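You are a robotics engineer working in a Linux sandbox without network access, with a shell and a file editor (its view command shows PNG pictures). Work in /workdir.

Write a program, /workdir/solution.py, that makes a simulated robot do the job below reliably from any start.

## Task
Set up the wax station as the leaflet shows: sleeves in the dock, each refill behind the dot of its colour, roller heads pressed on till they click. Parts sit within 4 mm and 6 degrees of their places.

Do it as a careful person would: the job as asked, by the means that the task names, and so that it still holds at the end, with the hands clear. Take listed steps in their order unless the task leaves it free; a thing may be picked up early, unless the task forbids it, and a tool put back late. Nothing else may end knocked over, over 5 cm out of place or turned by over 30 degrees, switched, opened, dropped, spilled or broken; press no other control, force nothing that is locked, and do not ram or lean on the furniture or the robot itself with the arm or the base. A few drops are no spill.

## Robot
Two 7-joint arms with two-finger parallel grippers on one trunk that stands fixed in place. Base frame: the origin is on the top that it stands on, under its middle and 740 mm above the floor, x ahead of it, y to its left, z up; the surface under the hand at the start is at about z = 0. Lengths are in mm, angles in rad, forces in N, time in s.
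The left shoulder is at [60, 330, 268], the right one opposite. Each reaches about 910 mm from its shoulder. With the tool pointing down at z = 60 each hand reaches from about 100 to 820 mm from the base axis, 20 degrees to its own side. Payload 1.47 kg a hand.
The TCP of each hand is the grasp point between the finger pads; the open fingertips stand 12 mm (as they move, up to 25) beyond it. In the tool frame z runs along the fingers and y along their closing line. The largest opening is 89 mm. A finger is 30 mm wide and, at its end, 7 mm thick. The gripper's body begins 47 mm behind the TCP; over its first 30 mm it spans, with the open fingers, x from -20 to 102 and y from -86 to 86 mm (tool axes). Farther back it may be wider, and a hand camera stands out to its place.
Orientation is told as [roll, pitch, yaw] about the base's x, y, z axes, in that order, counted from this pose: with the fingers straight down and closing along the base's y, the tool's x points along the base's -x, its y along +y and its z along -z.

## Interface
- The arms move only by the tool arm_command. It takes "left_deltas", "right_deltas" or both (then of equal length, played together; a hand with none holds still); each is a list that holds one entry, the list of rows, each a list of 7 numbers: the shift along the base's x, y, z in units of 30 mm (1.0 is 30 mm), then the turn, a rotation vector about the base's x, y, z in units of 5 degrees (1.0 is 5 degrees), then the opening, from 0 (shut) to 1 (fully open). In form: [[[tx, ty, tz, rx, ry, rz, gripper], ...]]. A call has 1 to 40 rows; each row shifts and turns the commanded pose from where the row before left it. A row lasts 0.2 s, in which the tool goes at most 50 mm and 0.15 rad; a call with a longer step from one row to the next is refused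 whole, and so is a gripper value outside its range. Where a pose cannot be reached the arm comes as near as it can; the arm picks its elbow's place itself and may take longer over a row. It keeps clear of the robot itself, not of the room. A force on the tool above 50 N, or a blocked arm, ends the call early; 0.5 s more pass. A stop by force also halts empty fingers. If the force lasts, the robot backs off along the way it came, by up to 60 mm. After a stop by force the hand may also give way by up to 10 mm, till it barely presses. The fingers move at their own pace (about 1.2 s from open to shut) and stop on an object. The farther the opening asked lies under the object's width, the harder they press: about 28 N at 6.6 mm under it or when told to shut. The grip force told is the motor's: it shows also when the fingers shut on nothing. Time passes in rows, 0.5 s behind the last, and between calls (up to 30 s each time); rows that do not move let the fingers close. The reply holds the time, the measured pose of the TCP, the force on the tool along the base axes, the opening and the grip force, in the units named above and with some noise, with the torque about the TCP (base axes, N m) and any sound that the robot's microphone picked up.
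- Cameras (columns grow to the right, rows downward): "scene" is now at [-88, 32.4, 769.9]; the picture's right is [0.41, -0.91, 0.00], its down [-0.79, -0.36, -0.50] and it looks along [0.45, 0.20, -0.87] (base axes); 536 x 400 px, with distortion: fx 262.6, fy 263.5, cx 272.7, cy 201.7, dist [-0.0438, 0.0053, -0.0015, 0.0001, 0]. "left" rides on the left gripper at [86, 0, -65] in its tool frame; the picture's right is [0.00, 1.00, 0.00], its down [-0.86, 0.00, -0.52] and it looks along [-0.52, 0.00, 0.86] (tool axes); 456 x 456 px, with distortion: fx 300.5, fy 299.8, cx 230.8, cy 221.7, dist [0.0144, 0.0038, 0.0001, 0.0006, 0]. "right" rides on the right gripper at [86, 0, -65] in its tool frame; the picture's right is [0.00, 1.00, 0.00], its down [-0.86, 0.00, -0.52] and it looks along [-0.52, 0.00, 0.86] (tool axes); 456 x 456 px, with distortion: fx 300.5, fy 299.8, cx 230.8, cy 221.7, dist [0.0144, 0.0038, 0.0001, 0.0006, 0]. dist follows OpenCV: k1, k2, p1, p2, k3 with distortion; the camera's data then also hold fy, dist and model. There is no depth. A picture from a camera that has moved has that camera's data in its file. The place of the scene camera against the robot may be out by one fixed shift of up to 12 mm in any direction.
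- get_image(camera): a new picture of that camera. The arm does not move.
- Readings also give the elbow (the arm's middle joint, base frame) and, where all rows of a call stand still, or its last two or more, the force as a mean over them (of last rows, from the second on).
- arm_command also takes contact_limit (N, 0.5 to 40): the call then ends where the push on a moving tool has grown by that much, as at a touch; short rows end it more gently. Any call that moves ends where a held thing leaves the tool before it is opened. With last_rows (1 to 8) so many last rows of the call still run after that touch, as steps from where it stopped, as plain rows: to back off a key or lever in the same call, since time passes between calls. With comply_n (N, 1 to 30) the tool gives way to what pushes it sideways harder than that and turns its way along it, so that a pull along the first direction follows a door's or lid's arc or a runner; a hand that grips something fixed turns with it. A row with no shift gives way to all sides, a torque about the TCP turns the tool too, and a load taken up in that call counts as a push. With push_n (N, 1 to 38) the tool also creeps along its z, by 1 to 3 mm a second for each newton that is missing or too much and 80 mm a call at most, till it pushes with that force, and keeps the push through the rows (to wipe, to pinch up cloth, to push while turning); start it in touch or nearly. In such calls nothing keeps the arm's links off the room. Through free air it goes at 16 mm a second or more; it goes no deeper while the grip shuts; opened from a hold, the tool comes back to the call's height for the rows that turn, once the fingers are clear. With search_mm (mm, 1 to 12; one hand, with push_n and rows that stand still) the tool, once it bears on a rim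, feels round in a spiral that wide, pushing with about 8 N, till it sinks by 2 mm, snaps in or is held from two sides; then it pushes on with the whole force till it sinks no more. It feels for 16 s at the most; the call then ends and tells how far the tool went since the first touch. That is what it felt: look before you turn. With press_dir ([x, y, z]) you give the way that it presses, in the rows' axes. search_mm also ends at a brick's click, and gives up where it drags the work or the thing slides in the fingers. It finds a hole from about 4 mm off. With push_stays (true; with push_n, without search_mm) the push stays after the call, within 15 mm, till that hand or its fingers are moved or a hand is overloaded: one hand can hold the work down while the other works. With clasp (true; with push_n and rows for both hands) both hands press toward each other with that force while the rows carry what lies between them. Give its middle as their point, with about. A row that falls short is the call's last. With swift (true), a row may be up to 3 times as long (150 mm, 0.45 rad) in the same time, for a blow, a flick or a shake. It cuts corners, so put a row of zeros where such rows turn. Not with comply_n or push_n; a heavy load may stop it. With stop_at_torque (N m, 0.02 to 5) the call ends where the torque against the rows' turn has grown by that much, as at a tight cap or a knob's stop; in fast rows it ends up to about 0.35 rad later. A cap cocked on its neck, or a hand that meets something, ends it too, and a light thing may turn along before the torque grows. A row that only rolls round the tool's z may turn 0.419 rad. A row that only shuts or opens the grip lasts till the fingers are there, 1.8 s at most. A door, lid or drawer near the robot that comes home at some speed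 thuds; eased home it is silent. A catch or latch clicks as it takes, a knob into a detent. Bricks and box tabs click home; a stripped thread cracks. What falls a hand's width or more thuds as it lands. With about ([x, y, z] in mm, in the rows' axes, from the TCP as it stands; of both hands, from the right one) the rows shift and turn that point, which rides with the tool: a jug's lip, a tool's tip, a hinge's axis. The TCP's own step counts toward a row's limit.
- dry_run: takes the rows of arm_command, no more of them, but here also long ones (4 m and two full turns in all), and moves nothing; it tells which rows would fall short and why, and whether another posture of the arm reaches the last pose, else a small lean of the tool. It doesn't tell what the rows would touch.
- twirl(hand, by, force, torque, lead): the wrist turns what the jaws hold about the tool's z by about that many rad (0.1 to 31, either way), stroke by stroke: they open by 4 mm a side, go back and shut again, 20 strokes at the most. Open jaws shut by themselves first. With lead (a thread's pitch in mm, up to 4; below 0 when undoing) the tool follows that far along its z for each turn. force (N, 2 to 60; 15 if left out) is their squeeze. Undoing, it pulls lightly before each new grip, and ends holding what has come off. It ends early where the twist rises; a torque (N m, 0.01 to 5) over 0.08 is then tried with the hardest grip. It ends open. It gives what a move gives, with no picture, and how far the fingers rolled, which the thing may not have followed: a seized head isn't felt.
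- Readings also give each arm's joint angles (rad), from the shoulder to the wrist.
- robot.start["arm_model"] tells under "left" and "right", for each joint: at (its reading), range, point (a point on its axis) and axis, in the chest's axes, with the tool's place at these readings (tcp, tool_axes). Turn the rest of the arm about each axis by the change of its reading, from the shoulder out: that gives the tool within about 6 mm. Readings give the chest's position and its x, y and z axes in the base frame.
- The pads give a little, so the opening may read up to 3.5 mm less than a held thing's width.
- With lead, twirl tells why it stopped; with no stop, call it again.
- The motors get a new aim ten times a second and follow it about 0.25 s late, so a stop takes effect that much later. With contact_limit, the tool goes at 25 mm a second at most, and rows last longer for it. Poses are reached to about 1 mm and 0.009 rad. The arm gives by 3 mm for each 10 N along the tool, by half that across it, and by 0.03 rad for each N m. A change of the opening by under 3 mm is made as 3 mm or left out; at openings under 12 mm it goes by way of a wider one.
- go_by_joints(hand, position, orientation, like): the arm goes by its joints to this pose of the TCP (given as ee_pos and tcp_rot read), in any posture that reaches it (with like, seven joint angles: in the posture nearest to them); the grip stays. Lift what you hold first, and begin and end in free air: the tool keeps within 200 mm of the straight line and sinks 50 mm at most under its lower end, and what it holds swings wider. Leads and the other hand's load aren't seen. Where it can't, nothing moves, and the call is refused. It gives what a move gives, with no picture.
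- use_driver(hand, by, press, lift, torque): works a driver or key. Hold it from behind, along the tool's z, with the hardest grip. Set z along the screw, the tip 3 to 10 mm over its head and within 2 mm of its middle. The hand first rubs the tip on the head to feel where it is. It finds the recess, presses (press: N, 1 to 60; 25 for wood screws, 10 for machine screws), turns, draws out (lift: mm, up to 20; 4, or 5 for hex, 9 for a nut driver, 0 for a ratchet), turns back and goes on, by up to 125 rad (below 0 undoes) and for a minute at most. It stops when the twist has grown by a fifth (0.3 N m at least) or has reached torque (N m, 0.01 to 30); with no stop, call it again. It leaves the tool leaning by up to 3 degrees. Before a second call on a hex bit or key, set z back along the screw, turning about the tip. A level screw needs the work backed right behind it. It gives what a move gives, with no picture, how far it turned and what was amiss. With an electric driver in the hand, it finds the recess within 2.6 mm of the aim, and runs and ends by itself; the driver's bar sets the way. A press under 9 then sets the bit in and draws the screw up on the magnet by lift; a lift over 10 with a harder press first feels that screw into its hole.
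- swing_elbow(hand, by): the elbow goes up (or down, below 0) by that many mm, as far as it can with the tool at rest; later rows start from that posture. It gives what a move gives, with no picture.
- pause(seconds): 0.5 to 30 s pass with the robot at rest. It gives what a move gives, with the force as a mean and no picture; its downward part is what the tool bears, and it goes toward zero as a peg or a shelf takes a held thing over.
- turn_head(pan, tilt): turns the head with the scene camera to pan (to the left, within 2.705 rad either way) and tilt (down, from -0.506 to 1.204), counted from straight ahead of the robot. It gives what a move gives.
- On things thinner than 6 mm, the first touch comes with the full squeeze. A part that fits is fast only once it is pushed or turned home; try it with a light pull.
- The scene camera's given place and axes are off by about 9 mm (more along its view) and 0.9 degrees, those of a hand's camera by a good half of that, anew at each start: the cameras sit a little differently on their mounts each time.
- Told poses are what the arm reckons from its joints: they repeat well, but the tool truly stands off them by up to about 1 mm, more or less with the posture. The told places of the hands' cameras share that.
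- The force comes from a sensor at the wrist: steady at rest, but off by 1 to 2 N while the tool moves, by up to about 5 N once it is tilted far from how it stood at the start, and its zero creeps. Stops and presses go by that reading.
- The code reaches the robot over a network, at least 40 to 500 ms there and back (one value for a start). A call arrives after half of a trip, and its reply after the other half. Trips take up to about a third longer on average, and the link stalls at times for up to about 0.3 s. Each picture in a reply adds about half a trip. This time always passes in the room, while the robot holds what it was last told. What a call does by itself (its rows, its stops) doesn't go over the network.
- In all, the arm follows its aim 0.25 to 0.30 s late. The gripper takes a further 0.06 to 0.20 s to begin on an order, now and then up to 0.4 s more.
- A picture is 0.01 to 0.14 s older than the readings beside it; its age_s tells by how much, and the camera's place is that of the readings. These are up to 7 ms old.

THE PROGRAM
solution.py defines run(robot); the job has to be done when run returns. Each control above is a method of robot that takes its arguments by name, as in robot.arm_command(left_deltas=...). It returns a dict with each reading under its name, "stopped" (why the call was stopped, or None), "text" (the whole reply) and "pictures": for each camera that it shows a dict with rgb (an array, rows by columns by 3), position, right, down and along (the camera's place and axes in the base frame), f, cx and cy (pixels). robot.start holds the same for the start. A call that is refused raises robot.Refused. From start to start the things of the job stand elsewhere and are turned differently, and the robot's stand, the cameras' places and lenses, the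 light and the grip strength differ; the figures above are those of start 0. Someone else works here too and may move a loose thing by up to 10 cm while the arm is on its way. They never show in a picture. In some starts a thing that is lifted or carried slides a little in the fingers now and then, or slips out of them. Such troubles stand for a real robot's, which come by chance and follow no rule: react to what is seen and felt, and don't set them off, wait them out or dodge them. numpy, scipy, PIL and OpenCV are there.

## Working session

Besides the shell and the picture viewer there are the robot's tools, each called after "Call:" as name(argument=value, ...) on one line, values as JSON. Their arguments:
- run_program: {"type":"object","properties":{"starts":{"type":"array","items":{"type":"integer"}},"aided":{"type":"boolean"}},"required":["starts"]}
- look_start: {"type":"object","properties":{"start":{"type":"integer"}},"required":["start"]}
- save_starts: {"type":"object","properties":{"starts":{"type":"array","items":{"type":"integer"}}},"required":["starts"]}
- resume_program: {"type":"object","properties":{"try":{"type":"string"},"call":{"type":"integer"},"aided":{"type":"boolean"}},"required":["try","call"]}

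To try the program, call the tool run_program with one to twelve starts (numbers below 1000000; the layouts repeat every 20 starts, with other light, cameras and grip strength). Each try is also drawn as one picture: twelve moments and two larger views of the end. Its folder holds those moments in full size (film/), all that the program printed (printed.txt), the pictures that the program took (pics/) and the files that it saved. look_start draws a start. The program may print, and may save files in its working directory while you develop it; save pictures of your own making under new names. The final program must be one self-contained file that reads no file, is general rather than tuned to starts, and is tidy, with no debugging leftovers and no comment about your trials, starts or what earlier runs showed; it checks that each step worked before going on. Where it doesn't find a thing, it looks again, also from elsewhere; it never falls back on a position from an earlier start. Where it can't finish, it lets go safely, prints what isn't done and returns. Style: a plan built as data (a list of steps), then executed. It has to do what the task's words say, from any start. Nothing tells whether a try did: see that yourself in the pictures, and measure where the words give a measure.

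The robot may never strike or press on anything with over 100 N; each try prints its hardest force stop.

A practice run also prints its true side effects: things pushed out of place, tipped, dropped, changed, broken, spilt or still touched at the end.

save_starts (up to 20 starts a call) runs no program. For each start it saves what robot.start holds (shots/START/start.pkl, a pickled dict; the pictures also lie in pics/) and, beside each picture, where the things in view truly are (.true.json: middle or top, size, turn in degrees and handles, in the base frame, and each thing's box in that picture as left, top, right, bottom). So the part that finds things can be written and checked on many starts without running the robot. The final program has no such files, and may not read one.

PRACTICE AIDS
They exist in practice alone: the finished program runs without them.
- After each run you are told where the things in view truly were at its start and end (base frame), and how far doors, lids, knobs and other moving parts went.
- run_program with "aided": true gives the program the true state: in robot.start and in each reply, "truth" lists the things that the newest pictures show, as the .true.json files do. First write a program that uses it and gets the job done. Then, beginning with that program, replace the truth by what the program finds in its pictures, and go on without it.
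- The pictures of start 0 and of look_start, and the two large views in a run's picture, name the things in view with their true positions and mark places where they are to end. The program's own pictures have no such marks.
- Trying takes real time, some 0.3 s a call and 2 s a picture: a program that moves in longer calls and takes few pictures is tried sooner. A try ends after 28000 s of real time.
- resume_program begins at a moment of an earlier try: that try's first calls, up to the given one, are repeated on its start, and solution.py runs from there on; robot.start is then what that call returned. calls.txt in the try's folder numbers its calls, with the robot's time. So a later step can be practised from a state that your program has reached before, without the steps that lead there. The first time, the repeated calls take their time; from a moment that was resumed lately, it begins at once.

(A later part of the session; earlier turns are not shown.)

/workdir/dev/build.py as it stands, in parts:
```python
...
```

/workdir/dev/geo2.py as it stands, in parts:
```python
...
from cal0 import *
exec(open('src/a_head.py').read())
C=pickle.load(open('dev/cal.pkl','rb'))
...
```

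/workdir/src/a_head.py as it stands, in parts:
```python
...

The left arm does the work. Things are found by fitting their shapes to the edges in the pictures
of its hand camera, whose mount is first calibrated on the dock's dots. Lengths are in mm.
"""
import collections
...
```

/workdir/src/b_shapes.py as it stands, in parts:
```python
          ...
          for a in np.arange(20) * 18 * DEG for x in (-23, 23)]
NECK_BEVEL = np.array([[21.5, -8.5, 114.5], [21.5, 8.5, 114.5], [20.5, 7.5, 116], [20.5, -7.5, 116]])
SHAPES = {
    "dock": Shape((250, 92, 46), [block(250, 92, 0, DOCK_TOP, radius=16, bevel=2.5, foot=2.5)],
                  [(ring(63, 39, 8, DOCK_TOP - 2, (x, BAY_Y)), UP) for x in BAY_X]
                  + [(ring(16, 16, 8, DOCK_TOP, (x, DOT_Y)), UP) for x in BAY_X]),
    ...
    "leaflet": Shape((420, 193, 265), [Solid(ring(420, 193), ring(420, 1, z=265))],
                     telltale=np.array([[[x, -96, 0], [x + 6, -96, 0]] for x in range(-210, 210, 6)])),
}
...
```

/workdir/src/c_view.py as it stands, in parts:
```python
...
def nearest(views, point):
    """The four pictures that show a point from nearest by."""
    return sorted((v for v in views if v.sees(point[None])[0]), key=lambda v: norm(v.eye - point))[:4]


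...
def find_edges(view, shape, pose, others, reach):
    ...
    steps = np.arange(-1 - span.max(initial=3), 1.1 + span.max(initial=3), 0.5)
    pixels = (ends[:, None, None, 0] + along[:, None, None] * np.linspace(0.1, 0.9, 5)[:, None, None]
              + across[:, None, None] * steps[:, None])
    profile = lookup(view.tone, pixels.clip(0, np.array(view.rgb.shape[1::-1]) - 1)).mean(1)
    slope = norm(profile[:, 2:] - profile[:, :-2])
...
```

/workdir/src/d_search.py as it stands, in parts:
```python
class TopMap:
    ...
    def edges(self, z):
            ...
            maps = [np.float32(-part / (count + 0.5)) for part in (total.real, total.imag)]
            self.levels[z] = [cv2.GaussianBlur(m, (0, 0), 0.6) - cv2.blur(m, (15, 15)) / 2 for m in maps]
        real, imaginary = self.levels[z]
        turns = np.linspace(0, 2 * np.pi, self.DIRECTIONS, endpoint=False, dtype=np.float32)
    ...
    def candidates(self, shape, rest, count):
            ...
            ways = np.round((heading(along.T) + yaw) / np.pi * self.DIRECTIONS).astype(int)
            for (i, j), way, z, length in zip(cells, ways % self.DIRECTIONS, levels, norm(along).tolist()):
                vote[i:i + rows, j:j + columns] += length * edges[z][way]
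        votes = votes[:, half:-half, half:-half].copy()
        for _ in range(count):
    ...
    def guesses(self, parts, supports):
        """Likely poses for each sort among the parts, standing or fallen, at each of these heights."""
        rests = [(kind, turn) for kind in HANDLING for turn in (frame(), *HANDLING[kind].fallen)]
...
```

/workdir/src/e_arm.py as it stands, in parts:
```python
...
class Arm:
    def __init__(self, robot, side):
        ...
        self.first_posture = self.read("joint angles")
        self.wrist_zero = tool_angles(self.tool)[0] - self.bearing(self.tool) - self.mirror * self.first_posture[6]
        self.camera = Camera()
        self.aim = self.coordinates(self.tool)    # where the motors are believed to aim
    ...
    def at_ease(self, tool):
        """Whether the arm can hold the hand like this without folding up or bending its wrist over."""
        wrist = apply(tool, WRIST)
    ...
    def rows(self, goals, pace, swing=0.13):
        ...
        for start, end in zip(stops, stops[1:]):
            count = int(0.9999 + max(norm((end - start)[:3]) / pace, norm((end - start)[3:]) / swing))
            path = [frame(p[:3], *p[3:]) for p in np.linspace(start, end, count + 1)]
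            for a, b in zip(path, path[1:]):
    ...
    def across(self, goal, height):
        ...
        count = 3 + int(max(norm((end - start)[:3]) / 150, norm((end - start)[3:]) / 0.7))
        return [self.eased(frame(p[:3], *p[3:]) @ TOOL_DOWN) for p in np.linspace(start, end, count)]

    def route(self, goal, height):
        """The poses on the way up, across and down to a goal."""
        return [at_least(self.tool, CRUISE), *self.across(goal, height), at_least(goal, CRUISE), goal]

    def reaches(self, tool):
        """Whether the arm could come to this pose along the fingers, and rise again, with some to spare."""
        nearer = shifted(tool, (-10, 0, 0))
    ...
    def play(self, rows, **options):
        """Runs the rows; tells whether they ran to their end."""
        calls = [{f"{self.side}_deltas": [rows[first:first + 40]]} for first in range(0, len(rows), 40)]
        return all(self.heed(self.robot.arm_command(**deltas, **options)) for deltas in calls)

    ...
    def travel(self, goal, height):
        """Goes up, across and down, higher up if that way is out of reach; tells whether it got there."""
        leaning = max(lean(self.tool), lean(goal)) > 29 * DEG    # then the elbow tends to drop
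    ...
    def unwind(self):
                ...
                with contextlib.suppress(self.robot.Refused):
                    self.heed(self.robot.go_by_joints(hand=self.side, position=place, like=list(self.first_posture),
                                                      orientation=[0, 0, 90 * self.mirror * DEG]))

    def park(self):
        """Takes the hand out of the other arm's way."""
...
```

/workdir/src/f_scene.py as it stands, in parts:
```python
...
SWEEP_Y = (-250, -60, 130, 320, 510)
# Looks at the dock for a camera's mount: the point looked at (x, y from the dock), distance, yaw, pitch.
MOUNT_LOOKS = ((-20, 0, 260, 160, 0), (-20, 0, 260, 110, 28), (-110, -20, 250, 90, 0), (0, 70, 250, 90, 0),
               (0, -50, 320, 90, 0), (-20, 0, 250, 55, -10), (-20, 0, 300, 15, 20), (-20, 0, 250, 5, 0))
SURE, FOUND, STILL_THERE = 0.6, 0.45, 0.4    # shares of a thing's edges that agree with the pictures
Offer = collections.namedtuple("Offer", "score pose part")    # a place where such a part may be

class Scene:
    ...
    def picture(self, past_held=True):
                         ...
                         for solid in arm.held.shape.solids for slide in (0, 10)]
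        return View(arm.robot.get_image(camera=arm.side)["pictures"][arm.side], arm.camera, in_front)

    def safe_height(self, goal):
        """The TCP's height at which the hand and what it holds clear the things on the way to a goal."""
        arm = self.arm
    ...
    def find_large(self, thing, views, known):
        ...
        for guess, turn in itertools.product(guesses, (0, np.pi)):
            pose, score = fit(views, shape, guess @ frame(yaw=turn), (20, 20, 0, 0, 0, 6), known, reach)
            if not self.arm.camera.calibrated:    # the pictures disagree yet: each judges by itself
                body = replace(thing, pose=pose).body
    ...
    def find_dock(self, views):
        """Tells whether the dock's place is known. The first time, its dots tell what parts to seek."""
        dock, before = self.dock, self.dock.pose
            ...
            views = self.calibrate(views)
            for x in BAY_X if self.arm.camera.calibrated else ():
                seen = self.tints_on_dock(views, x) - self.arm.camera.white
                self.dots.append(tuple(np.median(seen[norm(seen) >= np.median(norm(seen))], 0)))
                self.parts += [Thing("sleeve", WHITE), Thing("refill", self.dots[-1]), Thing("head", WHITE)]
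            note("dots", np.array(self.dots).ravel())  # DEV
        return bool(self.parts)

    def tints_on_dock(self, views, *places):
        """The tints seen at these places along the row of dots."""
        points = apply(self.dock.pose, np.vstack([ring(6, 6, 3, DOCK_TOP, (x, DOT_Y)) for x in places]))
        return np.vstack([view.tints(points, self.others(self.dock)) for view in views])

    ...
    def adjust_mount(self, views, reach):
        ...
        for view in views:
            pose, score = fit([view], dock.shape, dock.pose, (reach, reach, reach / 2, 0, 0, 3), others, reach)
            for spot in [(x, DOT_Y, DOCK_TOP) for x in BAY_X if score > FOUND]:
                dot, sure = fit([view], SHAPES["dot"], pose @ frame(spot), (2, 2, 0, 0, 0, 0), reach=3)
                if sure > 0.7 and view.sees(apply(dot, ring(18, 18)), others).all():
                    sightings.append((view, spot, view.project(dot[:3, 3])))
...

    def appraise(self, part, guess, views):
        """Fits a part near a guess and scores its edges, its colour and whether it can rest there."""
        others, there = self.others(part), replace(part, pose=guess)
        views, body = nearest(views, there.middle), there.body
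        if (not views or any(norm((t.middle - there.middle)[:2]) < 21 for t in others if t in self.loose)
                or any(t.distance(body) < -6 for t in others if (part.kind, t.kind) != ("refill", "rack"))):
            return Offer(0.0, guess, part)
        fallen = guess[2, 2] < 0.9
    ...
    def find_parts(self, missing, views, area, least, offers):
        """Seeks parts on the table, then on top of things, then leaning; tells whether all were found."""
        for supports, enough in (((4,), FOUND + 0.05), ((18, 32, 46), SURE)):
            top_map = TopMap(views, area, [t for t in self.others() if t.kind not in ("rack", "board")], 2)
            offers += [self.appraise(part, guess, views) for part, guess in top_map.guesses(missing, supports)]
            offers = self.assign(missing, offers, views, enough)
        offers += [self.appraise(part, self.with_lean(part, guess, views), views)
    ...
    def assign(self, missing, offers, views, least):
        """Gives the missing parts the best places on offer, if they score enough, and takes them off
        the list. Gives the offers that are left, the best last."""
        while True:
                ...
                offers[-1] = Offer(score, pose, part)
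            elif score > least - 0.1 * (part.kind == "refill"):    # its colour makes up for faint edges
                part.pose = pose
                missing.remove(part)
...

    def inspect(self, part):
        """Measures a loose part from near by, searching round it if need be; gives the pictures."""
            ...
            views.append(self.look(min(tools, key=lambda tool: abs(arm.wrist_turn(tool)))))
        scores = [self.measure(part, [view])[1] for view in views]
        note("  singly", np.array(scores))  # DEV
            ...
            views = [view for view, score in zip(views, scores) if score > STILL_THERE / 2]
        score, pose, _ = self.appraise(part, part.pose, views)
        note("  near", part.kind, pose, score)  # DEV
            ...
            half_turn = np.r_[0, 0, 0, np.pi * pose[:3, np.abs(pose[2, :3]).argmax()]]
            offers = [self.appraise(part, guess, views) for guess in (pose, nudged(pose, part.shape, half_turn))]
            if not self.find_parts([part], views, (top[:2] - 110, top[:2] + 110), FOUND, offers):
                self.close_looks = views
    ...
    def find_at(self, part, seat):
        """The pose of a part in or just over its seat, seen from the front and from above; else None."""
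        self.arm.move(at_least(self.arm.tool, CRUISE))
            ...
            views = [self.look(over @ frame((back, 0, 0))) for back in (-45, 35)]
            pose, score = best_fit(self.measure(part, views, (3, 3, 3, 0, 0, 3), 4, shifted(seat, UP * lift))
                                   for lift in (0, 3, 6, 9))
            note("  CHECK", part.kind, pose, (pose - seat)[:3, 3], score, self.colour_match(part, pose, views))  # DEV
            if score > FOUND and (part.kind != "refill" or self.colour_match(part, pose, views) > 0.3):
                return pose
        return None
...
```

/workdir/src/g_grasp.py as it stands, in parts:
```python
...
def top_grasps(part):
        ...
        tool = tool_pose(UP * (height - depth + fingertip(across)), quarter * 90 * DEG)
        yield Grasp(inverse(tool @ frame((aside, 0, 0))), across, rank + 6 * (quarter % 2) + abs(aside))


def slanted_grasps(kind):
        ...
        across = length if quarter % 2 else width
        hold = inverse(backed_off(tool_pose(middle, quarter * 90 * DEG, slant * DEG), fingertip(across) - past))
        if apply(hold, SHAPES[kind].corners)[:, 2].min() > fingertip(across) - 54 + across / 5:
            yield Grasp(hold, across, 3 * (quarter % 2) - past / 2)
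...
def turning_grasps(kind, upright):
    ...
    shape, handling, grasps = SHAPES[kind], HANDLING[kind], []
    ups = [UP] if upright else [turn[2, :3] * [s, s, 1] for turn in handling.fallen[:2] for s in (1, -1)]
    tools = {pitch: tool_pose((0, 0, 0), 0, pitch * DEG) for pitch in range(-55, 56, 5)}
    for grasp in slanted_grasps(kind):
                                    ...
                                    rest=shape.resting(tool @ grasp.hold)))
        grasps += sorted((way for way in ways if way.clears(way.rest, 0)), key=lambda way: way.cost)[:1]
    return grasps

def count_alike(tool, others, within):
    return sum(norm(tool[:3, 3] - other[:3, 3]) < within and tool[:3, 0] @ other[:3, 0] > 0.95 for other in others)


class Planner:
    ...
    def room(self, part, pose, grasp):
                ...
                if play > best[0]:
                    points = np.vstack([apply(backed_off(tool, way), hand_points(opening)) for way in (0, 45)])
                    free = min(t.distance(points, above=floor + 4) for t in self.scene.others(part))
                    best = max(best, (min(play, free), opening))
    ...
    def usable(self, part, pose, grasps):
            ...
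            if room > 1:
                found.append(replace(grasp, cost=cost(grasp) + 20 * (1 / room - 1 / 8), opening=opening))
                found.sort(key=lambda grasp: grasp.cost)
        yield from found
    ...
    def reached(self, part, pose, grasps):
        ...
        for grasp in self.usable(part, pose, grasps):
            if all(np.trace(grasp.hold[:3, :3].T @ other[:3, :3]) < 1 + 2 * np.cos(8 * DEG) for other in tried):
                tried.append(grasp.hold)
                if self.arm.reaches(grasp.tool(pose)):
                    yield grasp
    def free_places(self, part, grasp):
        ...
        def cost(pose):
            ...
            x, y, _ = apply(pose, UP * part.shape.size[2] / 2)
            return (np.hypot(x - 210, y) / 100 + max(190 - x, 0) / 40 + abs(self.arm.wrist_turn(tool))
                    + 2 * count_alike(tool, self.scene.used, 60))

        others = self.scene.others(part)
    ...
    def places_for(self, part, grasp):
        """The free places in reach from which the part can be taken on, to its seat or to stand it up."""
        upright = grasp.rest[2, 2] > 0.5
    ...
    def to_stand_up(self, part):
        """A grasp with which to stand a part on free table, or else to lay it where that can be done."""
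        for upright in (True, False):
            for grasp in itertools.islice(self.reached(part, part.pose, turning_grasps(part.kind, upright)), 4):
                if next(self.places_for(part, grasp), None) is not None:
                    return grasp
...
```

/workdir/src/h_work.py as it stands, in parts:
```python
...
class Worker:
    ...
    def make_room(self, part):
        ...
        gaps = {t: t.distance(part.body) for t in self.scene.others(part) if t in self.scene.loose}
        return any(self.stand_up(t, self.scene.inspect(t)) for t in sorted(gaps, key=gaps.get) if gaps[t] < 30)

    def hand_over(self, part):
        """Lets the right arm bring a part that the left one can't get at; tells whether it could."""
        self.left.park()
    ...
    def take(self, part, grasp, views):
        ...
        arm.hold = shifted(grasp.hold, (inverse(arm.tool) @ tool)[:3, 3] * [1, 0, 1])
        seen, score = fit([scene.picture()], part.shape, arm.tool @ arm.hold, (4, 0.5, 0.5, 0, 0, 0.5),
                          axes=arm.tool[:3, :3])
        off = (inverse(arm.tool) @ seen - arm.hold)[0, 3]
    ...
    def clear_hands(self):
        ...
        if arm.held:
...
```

View /workdir/pics/leaf.png

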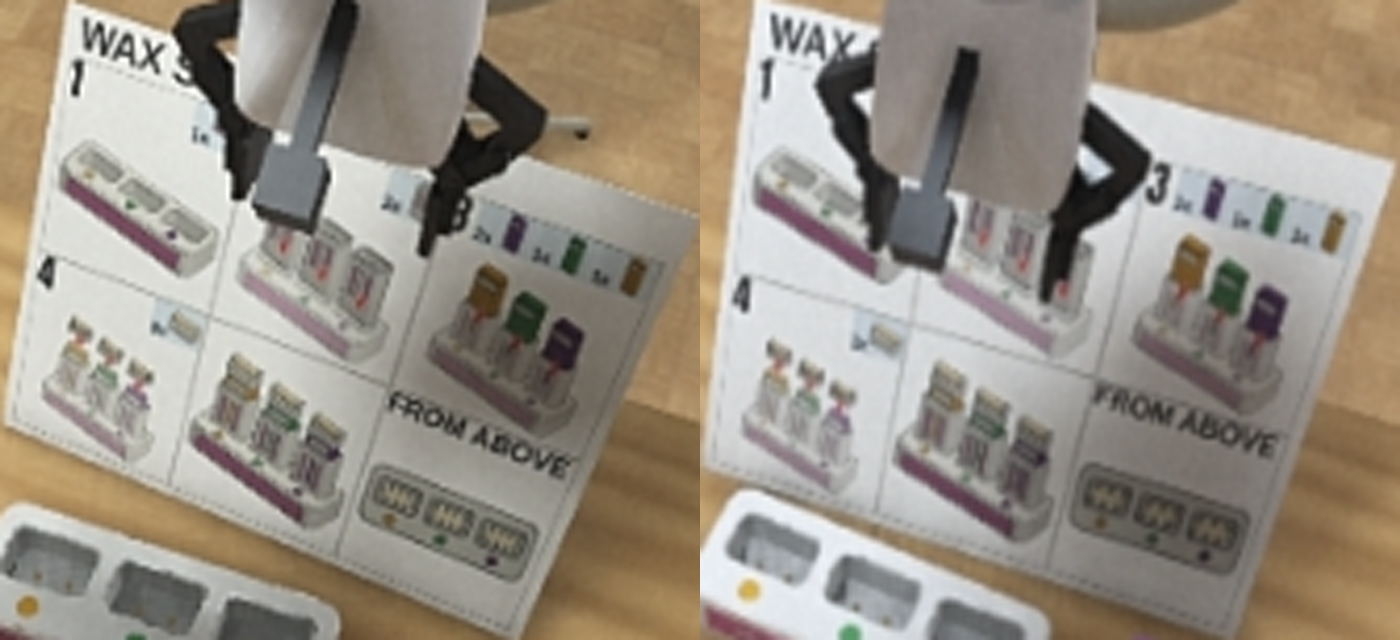

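```bash
cd /workdir && cp -r src src_bak33 && python3 - <<'EOF'
exec(open('dev/ed.py').read())
edit('a_head.py','''The left arm does the work. Things are found by fitting their shapes to the edges in the pictures
of its hand camera, whose mount is first calibrated on the dock's dots. Lengths are in mm.
''','''The left arm does the work; the right one only brings a part that the left can't get at. Things
are found by fitting their shapes to the edges in the pictures of the hand camera, whose mount is
first calibrated on the dock's dots. A fallen part is stood up on free table and taken anew.
Lengths are in mm, poses are 4 x 4 matrices in the base frame. The plan is in make_plan.
''')
edit('b_shapes.py',
 'NECK_BEVEL = np.array([[21.5, -8.5, 114.5], [21.5, 8.5, 114.5], [20.5, 7.5, 116], [20.5, -7.5, 116]])\n',
 '''NECK_BEVEL = np.array([[21.5, -8.5, 114.5], [21.5, 8.5, 114.5],
                       [20.5, 7.5, 116], [20.5, -7.5, 116]])
LEAFLET_FOOT = np.array([[[x, -96, 0], [x + 6, -96, 0]] for x in range(-210, 210, 6)])
''',
 'telltale=np.array([[[x, -96, 0], [x + 6, -96, 0]] for x in range(-210, 210, 6)])),','telltale=LEAFLET_FOOT),')
edit('c_view.py',
 '''    return sorted((v for v in views if v.sees(point[None])[0]), key=lambda v: norm(v.eye - point))[:4]
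''','''    showing = [view for view in views if view.sees(point[None])[0]]
    return sorted(showing, key=lambda view: norm(view.eye - point))[:4]
''',
 '''    pixels = (ends[:, None, None, 0] + along[:, None, None] * np.linspace(0.1, 0.9, 5)[:, None, None]
              + across[:, None, None] * steps[:, None])
''','''    on_edge = ends[:, :1] + along[:, None] * np.linspace(0.1, 0.9, 5)[:, None]
    pixels = on_edge[:, :, None] + across[:, None, None] * steps[:, None]
''')
s=open('src/c_view.py').read().rstrip('\n')+'\n'; open('src/c_view.py','w').write(s)
s='\n\n'+open('src/d_search.py').read().lstrip('\n'); open('src/d_search.py','w').write(s)
edit('d_search.py',
 'self.levels[z] = [cv2.GaussianBlur(m, (0, 0), 0.6) - cv2.blur(m, (15, 15)) / 2 for m in maps]',
 '''self.levels[z] = [cv2.GaussianBlur(m, (0, 0), 0.6) - cv2.blur(m, (15, 15)) / 2
                              for m in maps]''',
 '''            for (i, j), way, z, length in zip(cells, ways % self.DIRECTIONS, levels, norm(along).tolist()):
                vote[i:i + rows, j:j + columns] += length * edges[z][way]
''','''            for (i, j), way, z, length in zip(cells, ways, levels, norm(along).tolist()):
                vote[i:i + rows, j:j + columns] += length * edges[z][way % self.DIRECTIONS]
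''',
 '"""Likely poses for each sort among the parts, standing or fallen, at each of these heights."""',
 '"""Likely poses for each sort among the parts, standing or fallen, at these heights."""')
edit('e_arm.py',
 '''        self.wrist_zero = tool_angles(self.tool)[0] - self.bearing(self.tool) - self.mirror * self.first_posture[6]
''','''        self.wrist_zero = (tool_angles(self.tool)[0] - self.bearing(self.tool)
                           - self.mirror * self.first_posture[6])
''',
 '"""Whether the arm can hold the hand like this without folding up or bending its wrist over."""',
 '"""Whether the arm can take this pose without folding up or bending its wrist over."""',
 '''            count = int(0.9999 + max(norm((end - start)[:3]) / pace, norm((end - start)[3:]) / swing))
''','''            way = end - start
            count = int(0.9999 + max(norm(way[:3]) / pace, norm(way[3:]) / swing))
''',
 '''        return [self.eased(frame(p[:3], *p[3:]) @ TOOL_DOWN) for p in np.linspace(start, end, count)]
''','''        path = np.linspace(start, end, count)
        return [self.eased(frame(p[:3], *p[3:]) @ TOOL_DOWN) for p in path]
''',
 '''        return [at_least(self.tool, CRUISE), *self.across(goal, height), at_least(goal, CRUISE), goal]
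''','''        across = self.across(goal, height)
        return [at_least(self.tool, CRUISE), *across, at_least(goal, CRUISE), goal]
''',
 '"""Whether the arm could come to this pose along the fingers, and rise again, with some to spare."""',
 '"""Whether the hand could come to this pose and rise again, with some reach to spare."""',
 '''        calls = [{f"{self.side}_deltas": [rows[first:first + 40]]} for first in range(0, len(rows), 40)]
''','''        calls = [{f"{self.side}_deltas": [rows[i:i + 40]]} for i in range(0, len(rows), 40)]
''',
 '"""Goes up, across and down, higher up if that way is out of reach; tells whether it got there."""',
 '"""Goes up, across and down, by a higher way if need be; tells whether it got there."""',
 '''                    self.heed(self.robot.go_by_joints(hand=self.side, position=place, like=list(self.first_posture),
                                                      orientation=[0, 0, 90 * self.mirror * DEG]))
''','''                    self.heed(self.robot.go_by_joints(
                        hand=self.side, position=place, orientation=[0, 0, 90 * self.mirror * DEG],
                        like=list(self.first_posture)))
''')
edit('f_scene.py',
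 '''# Looks at the dock for a camera's mount: the point looked at (x, y from the dock), distance, yaw, pitch.
MOUNT_LOOKS = ((-20, 0, 260, 160, 0), (-20, 0, 260, 110, 28), (-110, -20, 250, 90, 0), (0, 70, 250, 90, 0),
               (0, -50, 320, 90, 0), (-20, 0, 250, 55, -10), (-20, 0, 300, 15, 20), (-20, 0, 250, 5, 0))
SURE, FOUND, STILL_THERE = 0.6, 0.45, 0.4    # shares of a thing's edges that agree with the pictures
''','''# Looks for a camera's mount: the point looked at (x, y from the dock), distance, yaw and pitch.
MOUNT_LOOKS = ((-20, 0, 260, 160, 0), (-20, 0, 260, 110, 28), (-110, -20, 250, 90, 0),
               (0, 70, 250, 90, 0), (0, -50, 320, 90, 0), (-20, 0, 250, 55, -10),
               (-20, 0, 300, 15, 20), (-20, 0, 250, 5, 0))
SURE, FOUND, STILL_THERE = 0.6, 0.45, 0.4    # shares of a thing's edges that the pictures show
''',
 '''        return View(arm.robot.get_image(camera=arm.side)["pictures"][arm.side], arm.camera, in_front)
''','''        picture = arm.robot.get_image(camera=arm.side)["pictures"][arm.side]
        return View(picture, arm.camera, in_front)
''',
 '''"""The TCP's height at which the hand and what it holds clear the things on the way to a goal."""''',
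 '''"""The TCP's height at which the hand and its load clear the things on the way to a goal."""''',
 '''            pose, score = fit(views, shape, guess @ frame(yaw=turn), (20, 20, 0, 0, 0, 6), known, reach)
''','''            turned = guess @ frame(yaw=turn)
            pose, score = fit(views, shape, turned, (20, 20, 0, 0, 0, 6), known, reach)
''',
 '''"""Tells whether the dock's place is known. The first time, its dots tell what parts to seek."""''',
 '''"""Tells whether the dock's place and the colours of its dots are known."""''',
 '''            for x in BAY_X if self.arm.camera.calibrated else ():
                seen = self.tints_on_dock(views, x) - self.arm.camera.white
                self.dots.append(tuple(np.median(seen[norm(seen) >= np.median(norm(seen))], 0)))
                self.parts += [Thing("sleeve", WHITE), Thing("refill", self.dots[-1]), Thing("head", WHITE)]
            note("dots", np.array(self.dots).ravel())  # DEV
        return bool(self.parts)
''','''            if self.arm.camera.calibrated:
                self.read_dots(views)
        return bool(self.parts)

    def read_dots(self, views):
        """Lists the parts to seek: for each bay a sleeve, a refill like its dot, and a head."""
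        for x in BAY_X:
            seen = self.tints_on_dock(views, x) - self.arm.camera.white
            tint = tuple(np.median(seen[norm(seen) >= np.median(norm(seen))], 0))
            self.dots.append(tint)
            self.parts += [Thing("sleeve", WHITE), Thing("refill", tint), Thing("head", WHITE)]
        note("dots", np.array(self.dots).ravel())  # DEV
''',
 '''        points = apply(self.dock.pose, np.vstack([ring(6, 6, 3, DOCK_TOP, (x, DOT_Y)) for x in places]))
''','''        spots = [ring(6, 6, 3, DOCK_TOP, (x, DOT_Y)) for x in places]
        points = apply(self.dock.pose, np.vstack(spots))
''',
 '''            pose, score = fit([view], dock.shape, dock.pose, (reach, reach, reach / 2, 0, 0, 3), others, reach)
''','''            play = (reach, reach, reach / 2, 0, 0, 3)
            pose, score = fit([view], dock.shape, dock.pose, play, others, reach)
''',
 '''                dot, sure = fit([view], SHAPES["dot"], pose @ frame(spot), (2, 2, 0, 0, 0, 0), reach=3)
''','''                guess = pose @ frame(spot)
                dot, sure = fit([view], SHAPES["dot"], guess, (2, 2, 0, 0, 0, 0), reach=3)
''',
 '''    def appraise(self, part, guess, views):
        """Fits a part near a guess and scores its edges, its colour and whether it can rest there."""
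''','''    def is_taken(self, part, pose):
        """Whether something else is where the part would be in this pose."""
        others, there = self.others(part), replace(part, pose=pose)
        solid = [t for t in others if (part.kind, t.kind) != ("refill", "rack")]    # it has pockets
        return (any(norm((t.middle - there.middle)[:2]) < 21 for t in others if t in self.loose)
                or any(t.distance(there.body) < -6 for t in solid))

    def appraise(self, part, guess, views):
        """Fits a part near a guess; scores its edges, its colour and whether it can rest there."""
''',
 '''        if (not views or any(norm((t.middle - there.middle)[:2]) < 21 for t in others if t in self.loose)
                or any(t.distance(body) < -6 for t in others if (part.kind, t.kind) != ("refill", "rack"))):
''','''        if not views or self.is_taken(part, guess):
''',
 '''        """Seeks parts on the table, then on top of things, then leaning; tells whether all were found."""
''','''        """Seeks parts on the table, then on things, then leaning; tells whether all were found."""
        known = [t for t in self.others() if t.kind not in ("rack", "board")]
''' .replace('''        known = [t for t in self.others() if t.kind not in ("rack", "board")]\n''',''),
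 '''            top_map = TopMap(views, area, [t for t in self.others() if t.kind not in ("rack", "board")], 2)
            offers += [self.appraise(part, guess, views) for part, guess in top_map.guesses(missing, supports)]
''','''            known = [t for t in self.others() if t.kind not in ("rack", "board")]
            guesses = TopMap(views, area, known, 2).guesses(missing, supports)
            offers += [self.appraise(part, guess, views) for part, guess in guesses]
''',
 '''        """Gives the missing parts the best places on offer, if they score enough, and takes them off
        the list. Gives''','''        """Gives the missing parts the best places on offer, if they score enough, and takes them
        off the list. Gives''',
 '''            elif score > least - 0.1 * (part.kind == "refill"):    # its colour makes up for faint edges
''','''            elif score > least - 0.1 * (part.kind == "refill"):    # a refill's edges are faint
''',
 '''        score, pose, _ = self.appraise(part, part.pose, views)''','''        score, pose, _ = self.appraise(part, part.pose, views)''',
 '''            offers = [self.appraise(part, guess, views) for guess in (pose, nudged(pose, part.shape, half_turn))]
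''','''            guesses = pose, nudged(pose, part.shape, half_turn)
            offers = [self.appraise(part, guess, views) for guess in guesses]
''',
 '"""The pose of a part in or just over its seat, seen from the front and from above; else None."""',
 '"""The pose of a part that is seen in or just over its seat; else None."""',
 '''            pose, score = best_fit(self.measure(part, views, (3, 3, 3, 0, 0, 3), 4, shifted(seat, UP * lift))
                                   for lift in (0, 3, 6, 9))
''','''            guesses = [shifted(seat, UP * lift) for lift in (0, 3, 6, 9)]
            pose, score = best_fit(self.measure(part, views, (3, 3, 3, 0, 0, 3), 4, guess)
                                   for guess in guesses)
''',
 '''            if score > FOUND and (part.kind != "refill" or self.colour_match(part, pose, views) > 0.3):
''','''            right_colour = part.kind != "refill" or self.colour_match(part, pose, views) > 0.3
            if score > FOUND and right_colour:
''')
between('f_scene.py','    def inspect(self, part):','        scores = [self.measure','''    def look_closely(self, part):
        """Pictures of a part from two of its corners and, if it lies, from both of its ends."""
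        def strain(tool):
            return abs(self.arm.wrist_turn(tool))

        self.arm.opening = OPEN
        yaws = part.heading + np.arange(1, 8, 2) * 45 * DEG
        first, second = sorted((viewpoint(part.top, 190, y, 15 * DEG) for y in yaws), key=strain)[:2]
        tools = [viewpoint(part.top, 190, tool_angles(second)[0], -5 * DEG), first]
        if part.pose[2, 2] < 0.5:
            for end in (part.pose[:, 2], -part.pose[:, 2]):
                yaws = heading(end) + np.array([-30, 30]) * DEG
                tools.append(min((viewpoint(part.top, 210, y, -15 * DEG) for y in yaws), key=strain))
        return [self.look(tool) for tool in tools]

    def inspect(self, part):
        """Measures a loose part from near by, searching round it if need be; gives the pictures."""
        top, views = part.top, self.look_closely(part)
''')
edit('f_scene.py',
 '''        first, second = sorted((viewpoint(part.top, 190, y, 15 * DEG) for y in yaws), key=strain)[:2]
        tools = [viewpoint(part.top, 190, tool_angles(second)[0], -5 * DEG), first]
''','''        corners = sorted((viewpoint(part.top, 190, yaw, 15 * DEG) for yaw in yaws), key=strain)
        tools = [viewpoint(part.top, 190, tool_angles(corners[1])[0], -5 * DEG), corners[0]]
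''',
 '''                yaws = heading(end) + np.array([-30, 30]) * DEG
                tools.append(min((viewpoint(part.top, 210, y, -15 * DEG) for y in yaws), key=strain))
''','''                yaws = heading(end) + np.array([-30, 30]) * DEG
                choice = [viewpoint(part.top, 210, yaw, -15 * DEG) for yaw in yaws]
                tools.append(min(choice, key=strain))
''')
edit('g_grasp.py',
 '''        yield Grasp(inverse(tool @ frame((aside, 0, 0))), across, rank + 6 * (quarter % 2) + abs(aside))
''','''        cost = rank + 6 * (quarter % 2) + abs(aside)
        yield Grasp(inverse(tool @ frame((aside, 0, 0))), across, cost)
''',
 '''        hold = inverse(backed_off(tool_pose(middle, quarter * 90 * DEG, slant * DEG), fingertip(across) - past))
''','''        tool = tool_pose(middle, quarter * 90 * DEG, slant * DEG)
        hold = inverse(backed_off(tool, fingertip(across) - past))
''',
 '''    ups = [UP] if upright else [turn[2, :3] * [s, s, 1] for turn in handling.fallen[:2] for s in (1, -1)]
''','''    sides = [turn[2, :3] * [sign, sign, 1] for turn in handling.fallen[:2] for sign in (1, -1)]
    ups = [UP] if upright else sides
''',
 '''        grasps += sorted((way for way in ways if way.clears(way.rest, 0)), key=lambda way: way.cost)[:1]
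''','''        clear = [way for way in ways if way.clears(way.rest, 0)]
        grasps += sorted(clear, key=lambda way: way.cost)[:1]
''',
 '''    return sum(norm(tool[:3, 3] - other[:3, 3]) < within and tool[:3, 0] @ other[:3, 0] > 0.95 for other in others)
''','''    return sum(norm(tool[:3, 3] - other[:3, 3]) < within and tool[:3, 0] @ other[:3, 0] > 0.95
               for other in others)
''',
 '''                    points = np.vstack([apply(backed_off(tool, way), hand_points(opening)) for way in (0, 45)])
''','''                    hand = hand_points(opening)
                    points = np.vstack([apply(backed_off(tool, way), hand) for way in (0, 45)])
''',
 '''                found.append(replace(grasp, cost=cost(grasp) + 20 * (1 / room - 1 / 8), opening=opening))
''','''                tight = 20 * (1 / room - 1 / 8)
                found.append(replace(grasp, cost=cost(grasp) + tight, opening=opening))
''',
 '''            if all(np.trace(grasp.hold[:3, :3].T @ other[:3, :3]) < 1 + 2 * np.cos(8 * DEG) for other in tried):
                tried.append(grasp.hold)
''','''            turn = Rotation.from_matrix(grasp.hold[:3, :3])
            if all((turn * other.inv()).magnitude() > 8 * DEG for other in tried):
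                tried.append(turn)
''',
 '''            return (np.hypot(x - 210, y) / 100 + max(190 - x, 0) / 40 + abs(self.arm.wrist_turn(tool))
                    + 2 * count_alike(tool, self.scene.used, 60))
''','''            return (np.hypot(x - 210, y) / 100 + max(190 - x, 0) / 40
                    + abs(self.arm.wrist_turn(tool)) + 2 * count_alike(tool, self.scene.used, 60))
''',
 '"""The free places in reach from which the part can be taken on, to its seat or to stand it up."""',
 '"""The free places in reach from which the part can be taken to its seat, or stood up."""',
 '"""A grasp with which to stand a part on free table, or else to lay it where that can be done."""',
 '"""A grasp to stand a part on free table, or else to lay it where that can be done."""',
 '''            for grasp in itertools.islice(self.reached(part, part.pose, turning_grasps(part.kind, upright)), 4):
''','''            grasps = self.reached(part, part.pose, turning_grasps(part.kind, upright))
            for grasp in itertools.islice(grasps, 4):
''')
edit('h_work.py',
 '''        return any(self.stand_up(t, self.scene.inspect(t)) for t in sorted(gaps, key=gaps.get) if gaps[t] < 30)
''','''        crowding = [t for t in sorted(gaps, key=gaps.get) if gaps[t] < 30]
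        return any(self.stand_up(t, self.scene.inspect(t)) for t in crowding)
''',
 '''"""Lets the right arm bring a part that the left one can't get at; tells whether it could."""''',
 '''"""Lets the right arm bring a part that the left can't get at; tells whether it could."""''',
 '''        seen, score = fit([scene.picture()], part.shape, arm.tool @ arm.hold, (4, 0.5, 0.5, 0, 0, 0.5),
                          axes=arm.tool[:3, :3])
''','''        seen, score = fit([scene.picture()], part.shape, arm.tool @ arm.hold,
                          (4, 0.5, 0.5, 0, 0, 0.5), axes=arm.tool[:3, :3])
''',
 '''            self.set_down(Grasp(arm.hold, round(arm.width), rest=arm.held.shape.resting(arm.held.pose)))
''','''            as_held = arm.held.shape.resting(arm.held.pose)
            self.set_down(Grasp(arm.hold, round(arm.width), rest=as_held))
''')
EOF
python3 dev/build.py final; awk 'length>100{print FNR": "$0}' solution.py; python3 -c "import solution"; grep -nE "note\(|trace\(|Spy|DEV|open\(|truth" solution.py; cat -s solution.py | wc -l; awk 'NF==0{b++; if(b>2) print "blank",FNR; next}{b=0}' solution.py
```

```text
1496 lines
1439
blank 460
blank 461
```

```bash
cd /workdir && sed -n 454,468p solution.py | cat -A | cut -c1-80; grep -n "def best_fit" src/*.py
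```

```text
                                   change.T @ (trust * offset).sum(1) - total)$
        total = total + step$
        pose = nudged(guess, shape, basis @ total)$
    return pose, float(match.max(1) @ weight / weight.sum())$
$
$
$
$
def best_fit(fits):$
    return max(fits, key=lambda found: found[1])$
$
$
class TopMap:$
    """Pictures laid flat on level planes over an area, leaving out the things a
    DIRECTIONS = 12$
src/c_view.py:157:def best_fit(fits):
```

```bash
cd /workdir && python3 - <<'EOF'
exec(open('dev/ed.py').read())
edit('c_view.py','\n\n\n\n\ndef best_fit','\n\n\ndef best_fit')
EOF
python3 dev/build.py final; python3 -c "import solution"; awk 'NF==0{b++; if(b>2) print "blank",FNR; next}{b=0}' solution.py; grep -nE "#" solution.py | cut -c1-140; cp solution.py final_v1.py
```

```text
1494 lines
24:# ---------------------------------------------------------------- geometry
138:# ---------------------------------------------------------------- the things
139:# A thing's frame: origin under its middle, x along its long side, its front towards -y.
145:    marks: list = field(default_factory=list)    # outlines on faces: (points, the face's normal)
146:    telltale: np.ndarray = None                  # the edges to search by, if not those on its top
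190:    depths: tuple    # how far the fingertips reach down from its top, the best first
191:    seat: float      # the height of its foot over the foot of the thing that takes it
192:    entry: float     # its way from the rim to the seat
193:    steady: float    # the tilt (degrees) from which it drops back onto its foot
194:    fallen: tuple    # the turns in which it lies once it has fallen over
210:    pose: np.ndarray = None      # None while it is not known
263:# ---------------------------------------------------------------- the hand, in the tool's frame
308:# ---------------------------------------------------------------- seeing
323:        self.mount = np.eye(4)      # the correction to its told pose
324:        self.white = np.zeros(2)    # the tint that it gives to a white thing
528:# ---------------------------------------------------------------- moving
530:CRUISE = 215    # from this height of the TCP on, the empty hand clears all the parts
546:        self.aim = self.coordinates(self.tool)    # where the motors are believed to aim
549:        self.held = None                          # the thing in the fingers
550:        self.hold = np.eye(4)                     # its pose in the tool's frame
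551:        self.width = 0.0                          # the gap of the fingers on it
663:        if arrived and norm(miss) < 2:    # that little is mostly play in the joints
692:        leaning = max(lean(self.tool), lean(goal)) > 29 * DEG    # then the elbow tends to drop
727:# ---------------------------------------------------------------- knowing where things are
730:# Rows of looks across the table: the x looked at, the distance, the hand's yaw and pitch (degrees).
733:# Looks for a camera's mount: the point looked at (x, y from the dock), distance, yaw and pitch.
737:SURE, FOUND, STILL_THERE = 0.6, 0.45, 0.4    # shares of a thing's edges that the pictures show
738:Offer = collections.namedtuple("Offer", "score pose part")    # a place where such a part may be
745:        self.arm = arm           # the arm at work
749:        self.dots = []           # the tint of each bay's dot, counted from white
750:        self.close_looks = []    # pictures of a place where a part turned out not to be
751:        self.in_vain = []        # poses of the tool in which it failed to get a part
752:        self.used = []           # poses of the tool in which it has set a part down
859:            if not self.arm.camera.calibrated:    # the pictures disagree yet: each judges by itself
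940:        solid = [t for t in others if (part.kind, t.kind) != ("refill", "rack")]    # it has pockets
980:            if score < best.score - 0.05:    # the place has been taken meanwhile
982:            elif score > least - 0.1 * (part.kind == "refill"):    # a refill's edges are faint
1008:        if max(scores) > SURE:    # then a picture that shows nothing of it has something in the way
1059:# ---------------------------------------------------------------- choosing grasps
1061:# Places at which a part may be set down, if they are free.
1067:    hold: np.ndarray           # the part's pose in the tool's frame
1068:    width: float               # of the part between the fingers
1070:    opening: float = 0.0       # of the fingers on their way in and out
1071:    rest: np.ndarray = None    # how the part is turned when it is set down on the table
1224:# ---------------------------------------------------------------- the work
1236:    after: "Step" = None    # the step that brings the thing that takes the part
1237:    part: Thing = None      # the part, once it is seen to sit there
```

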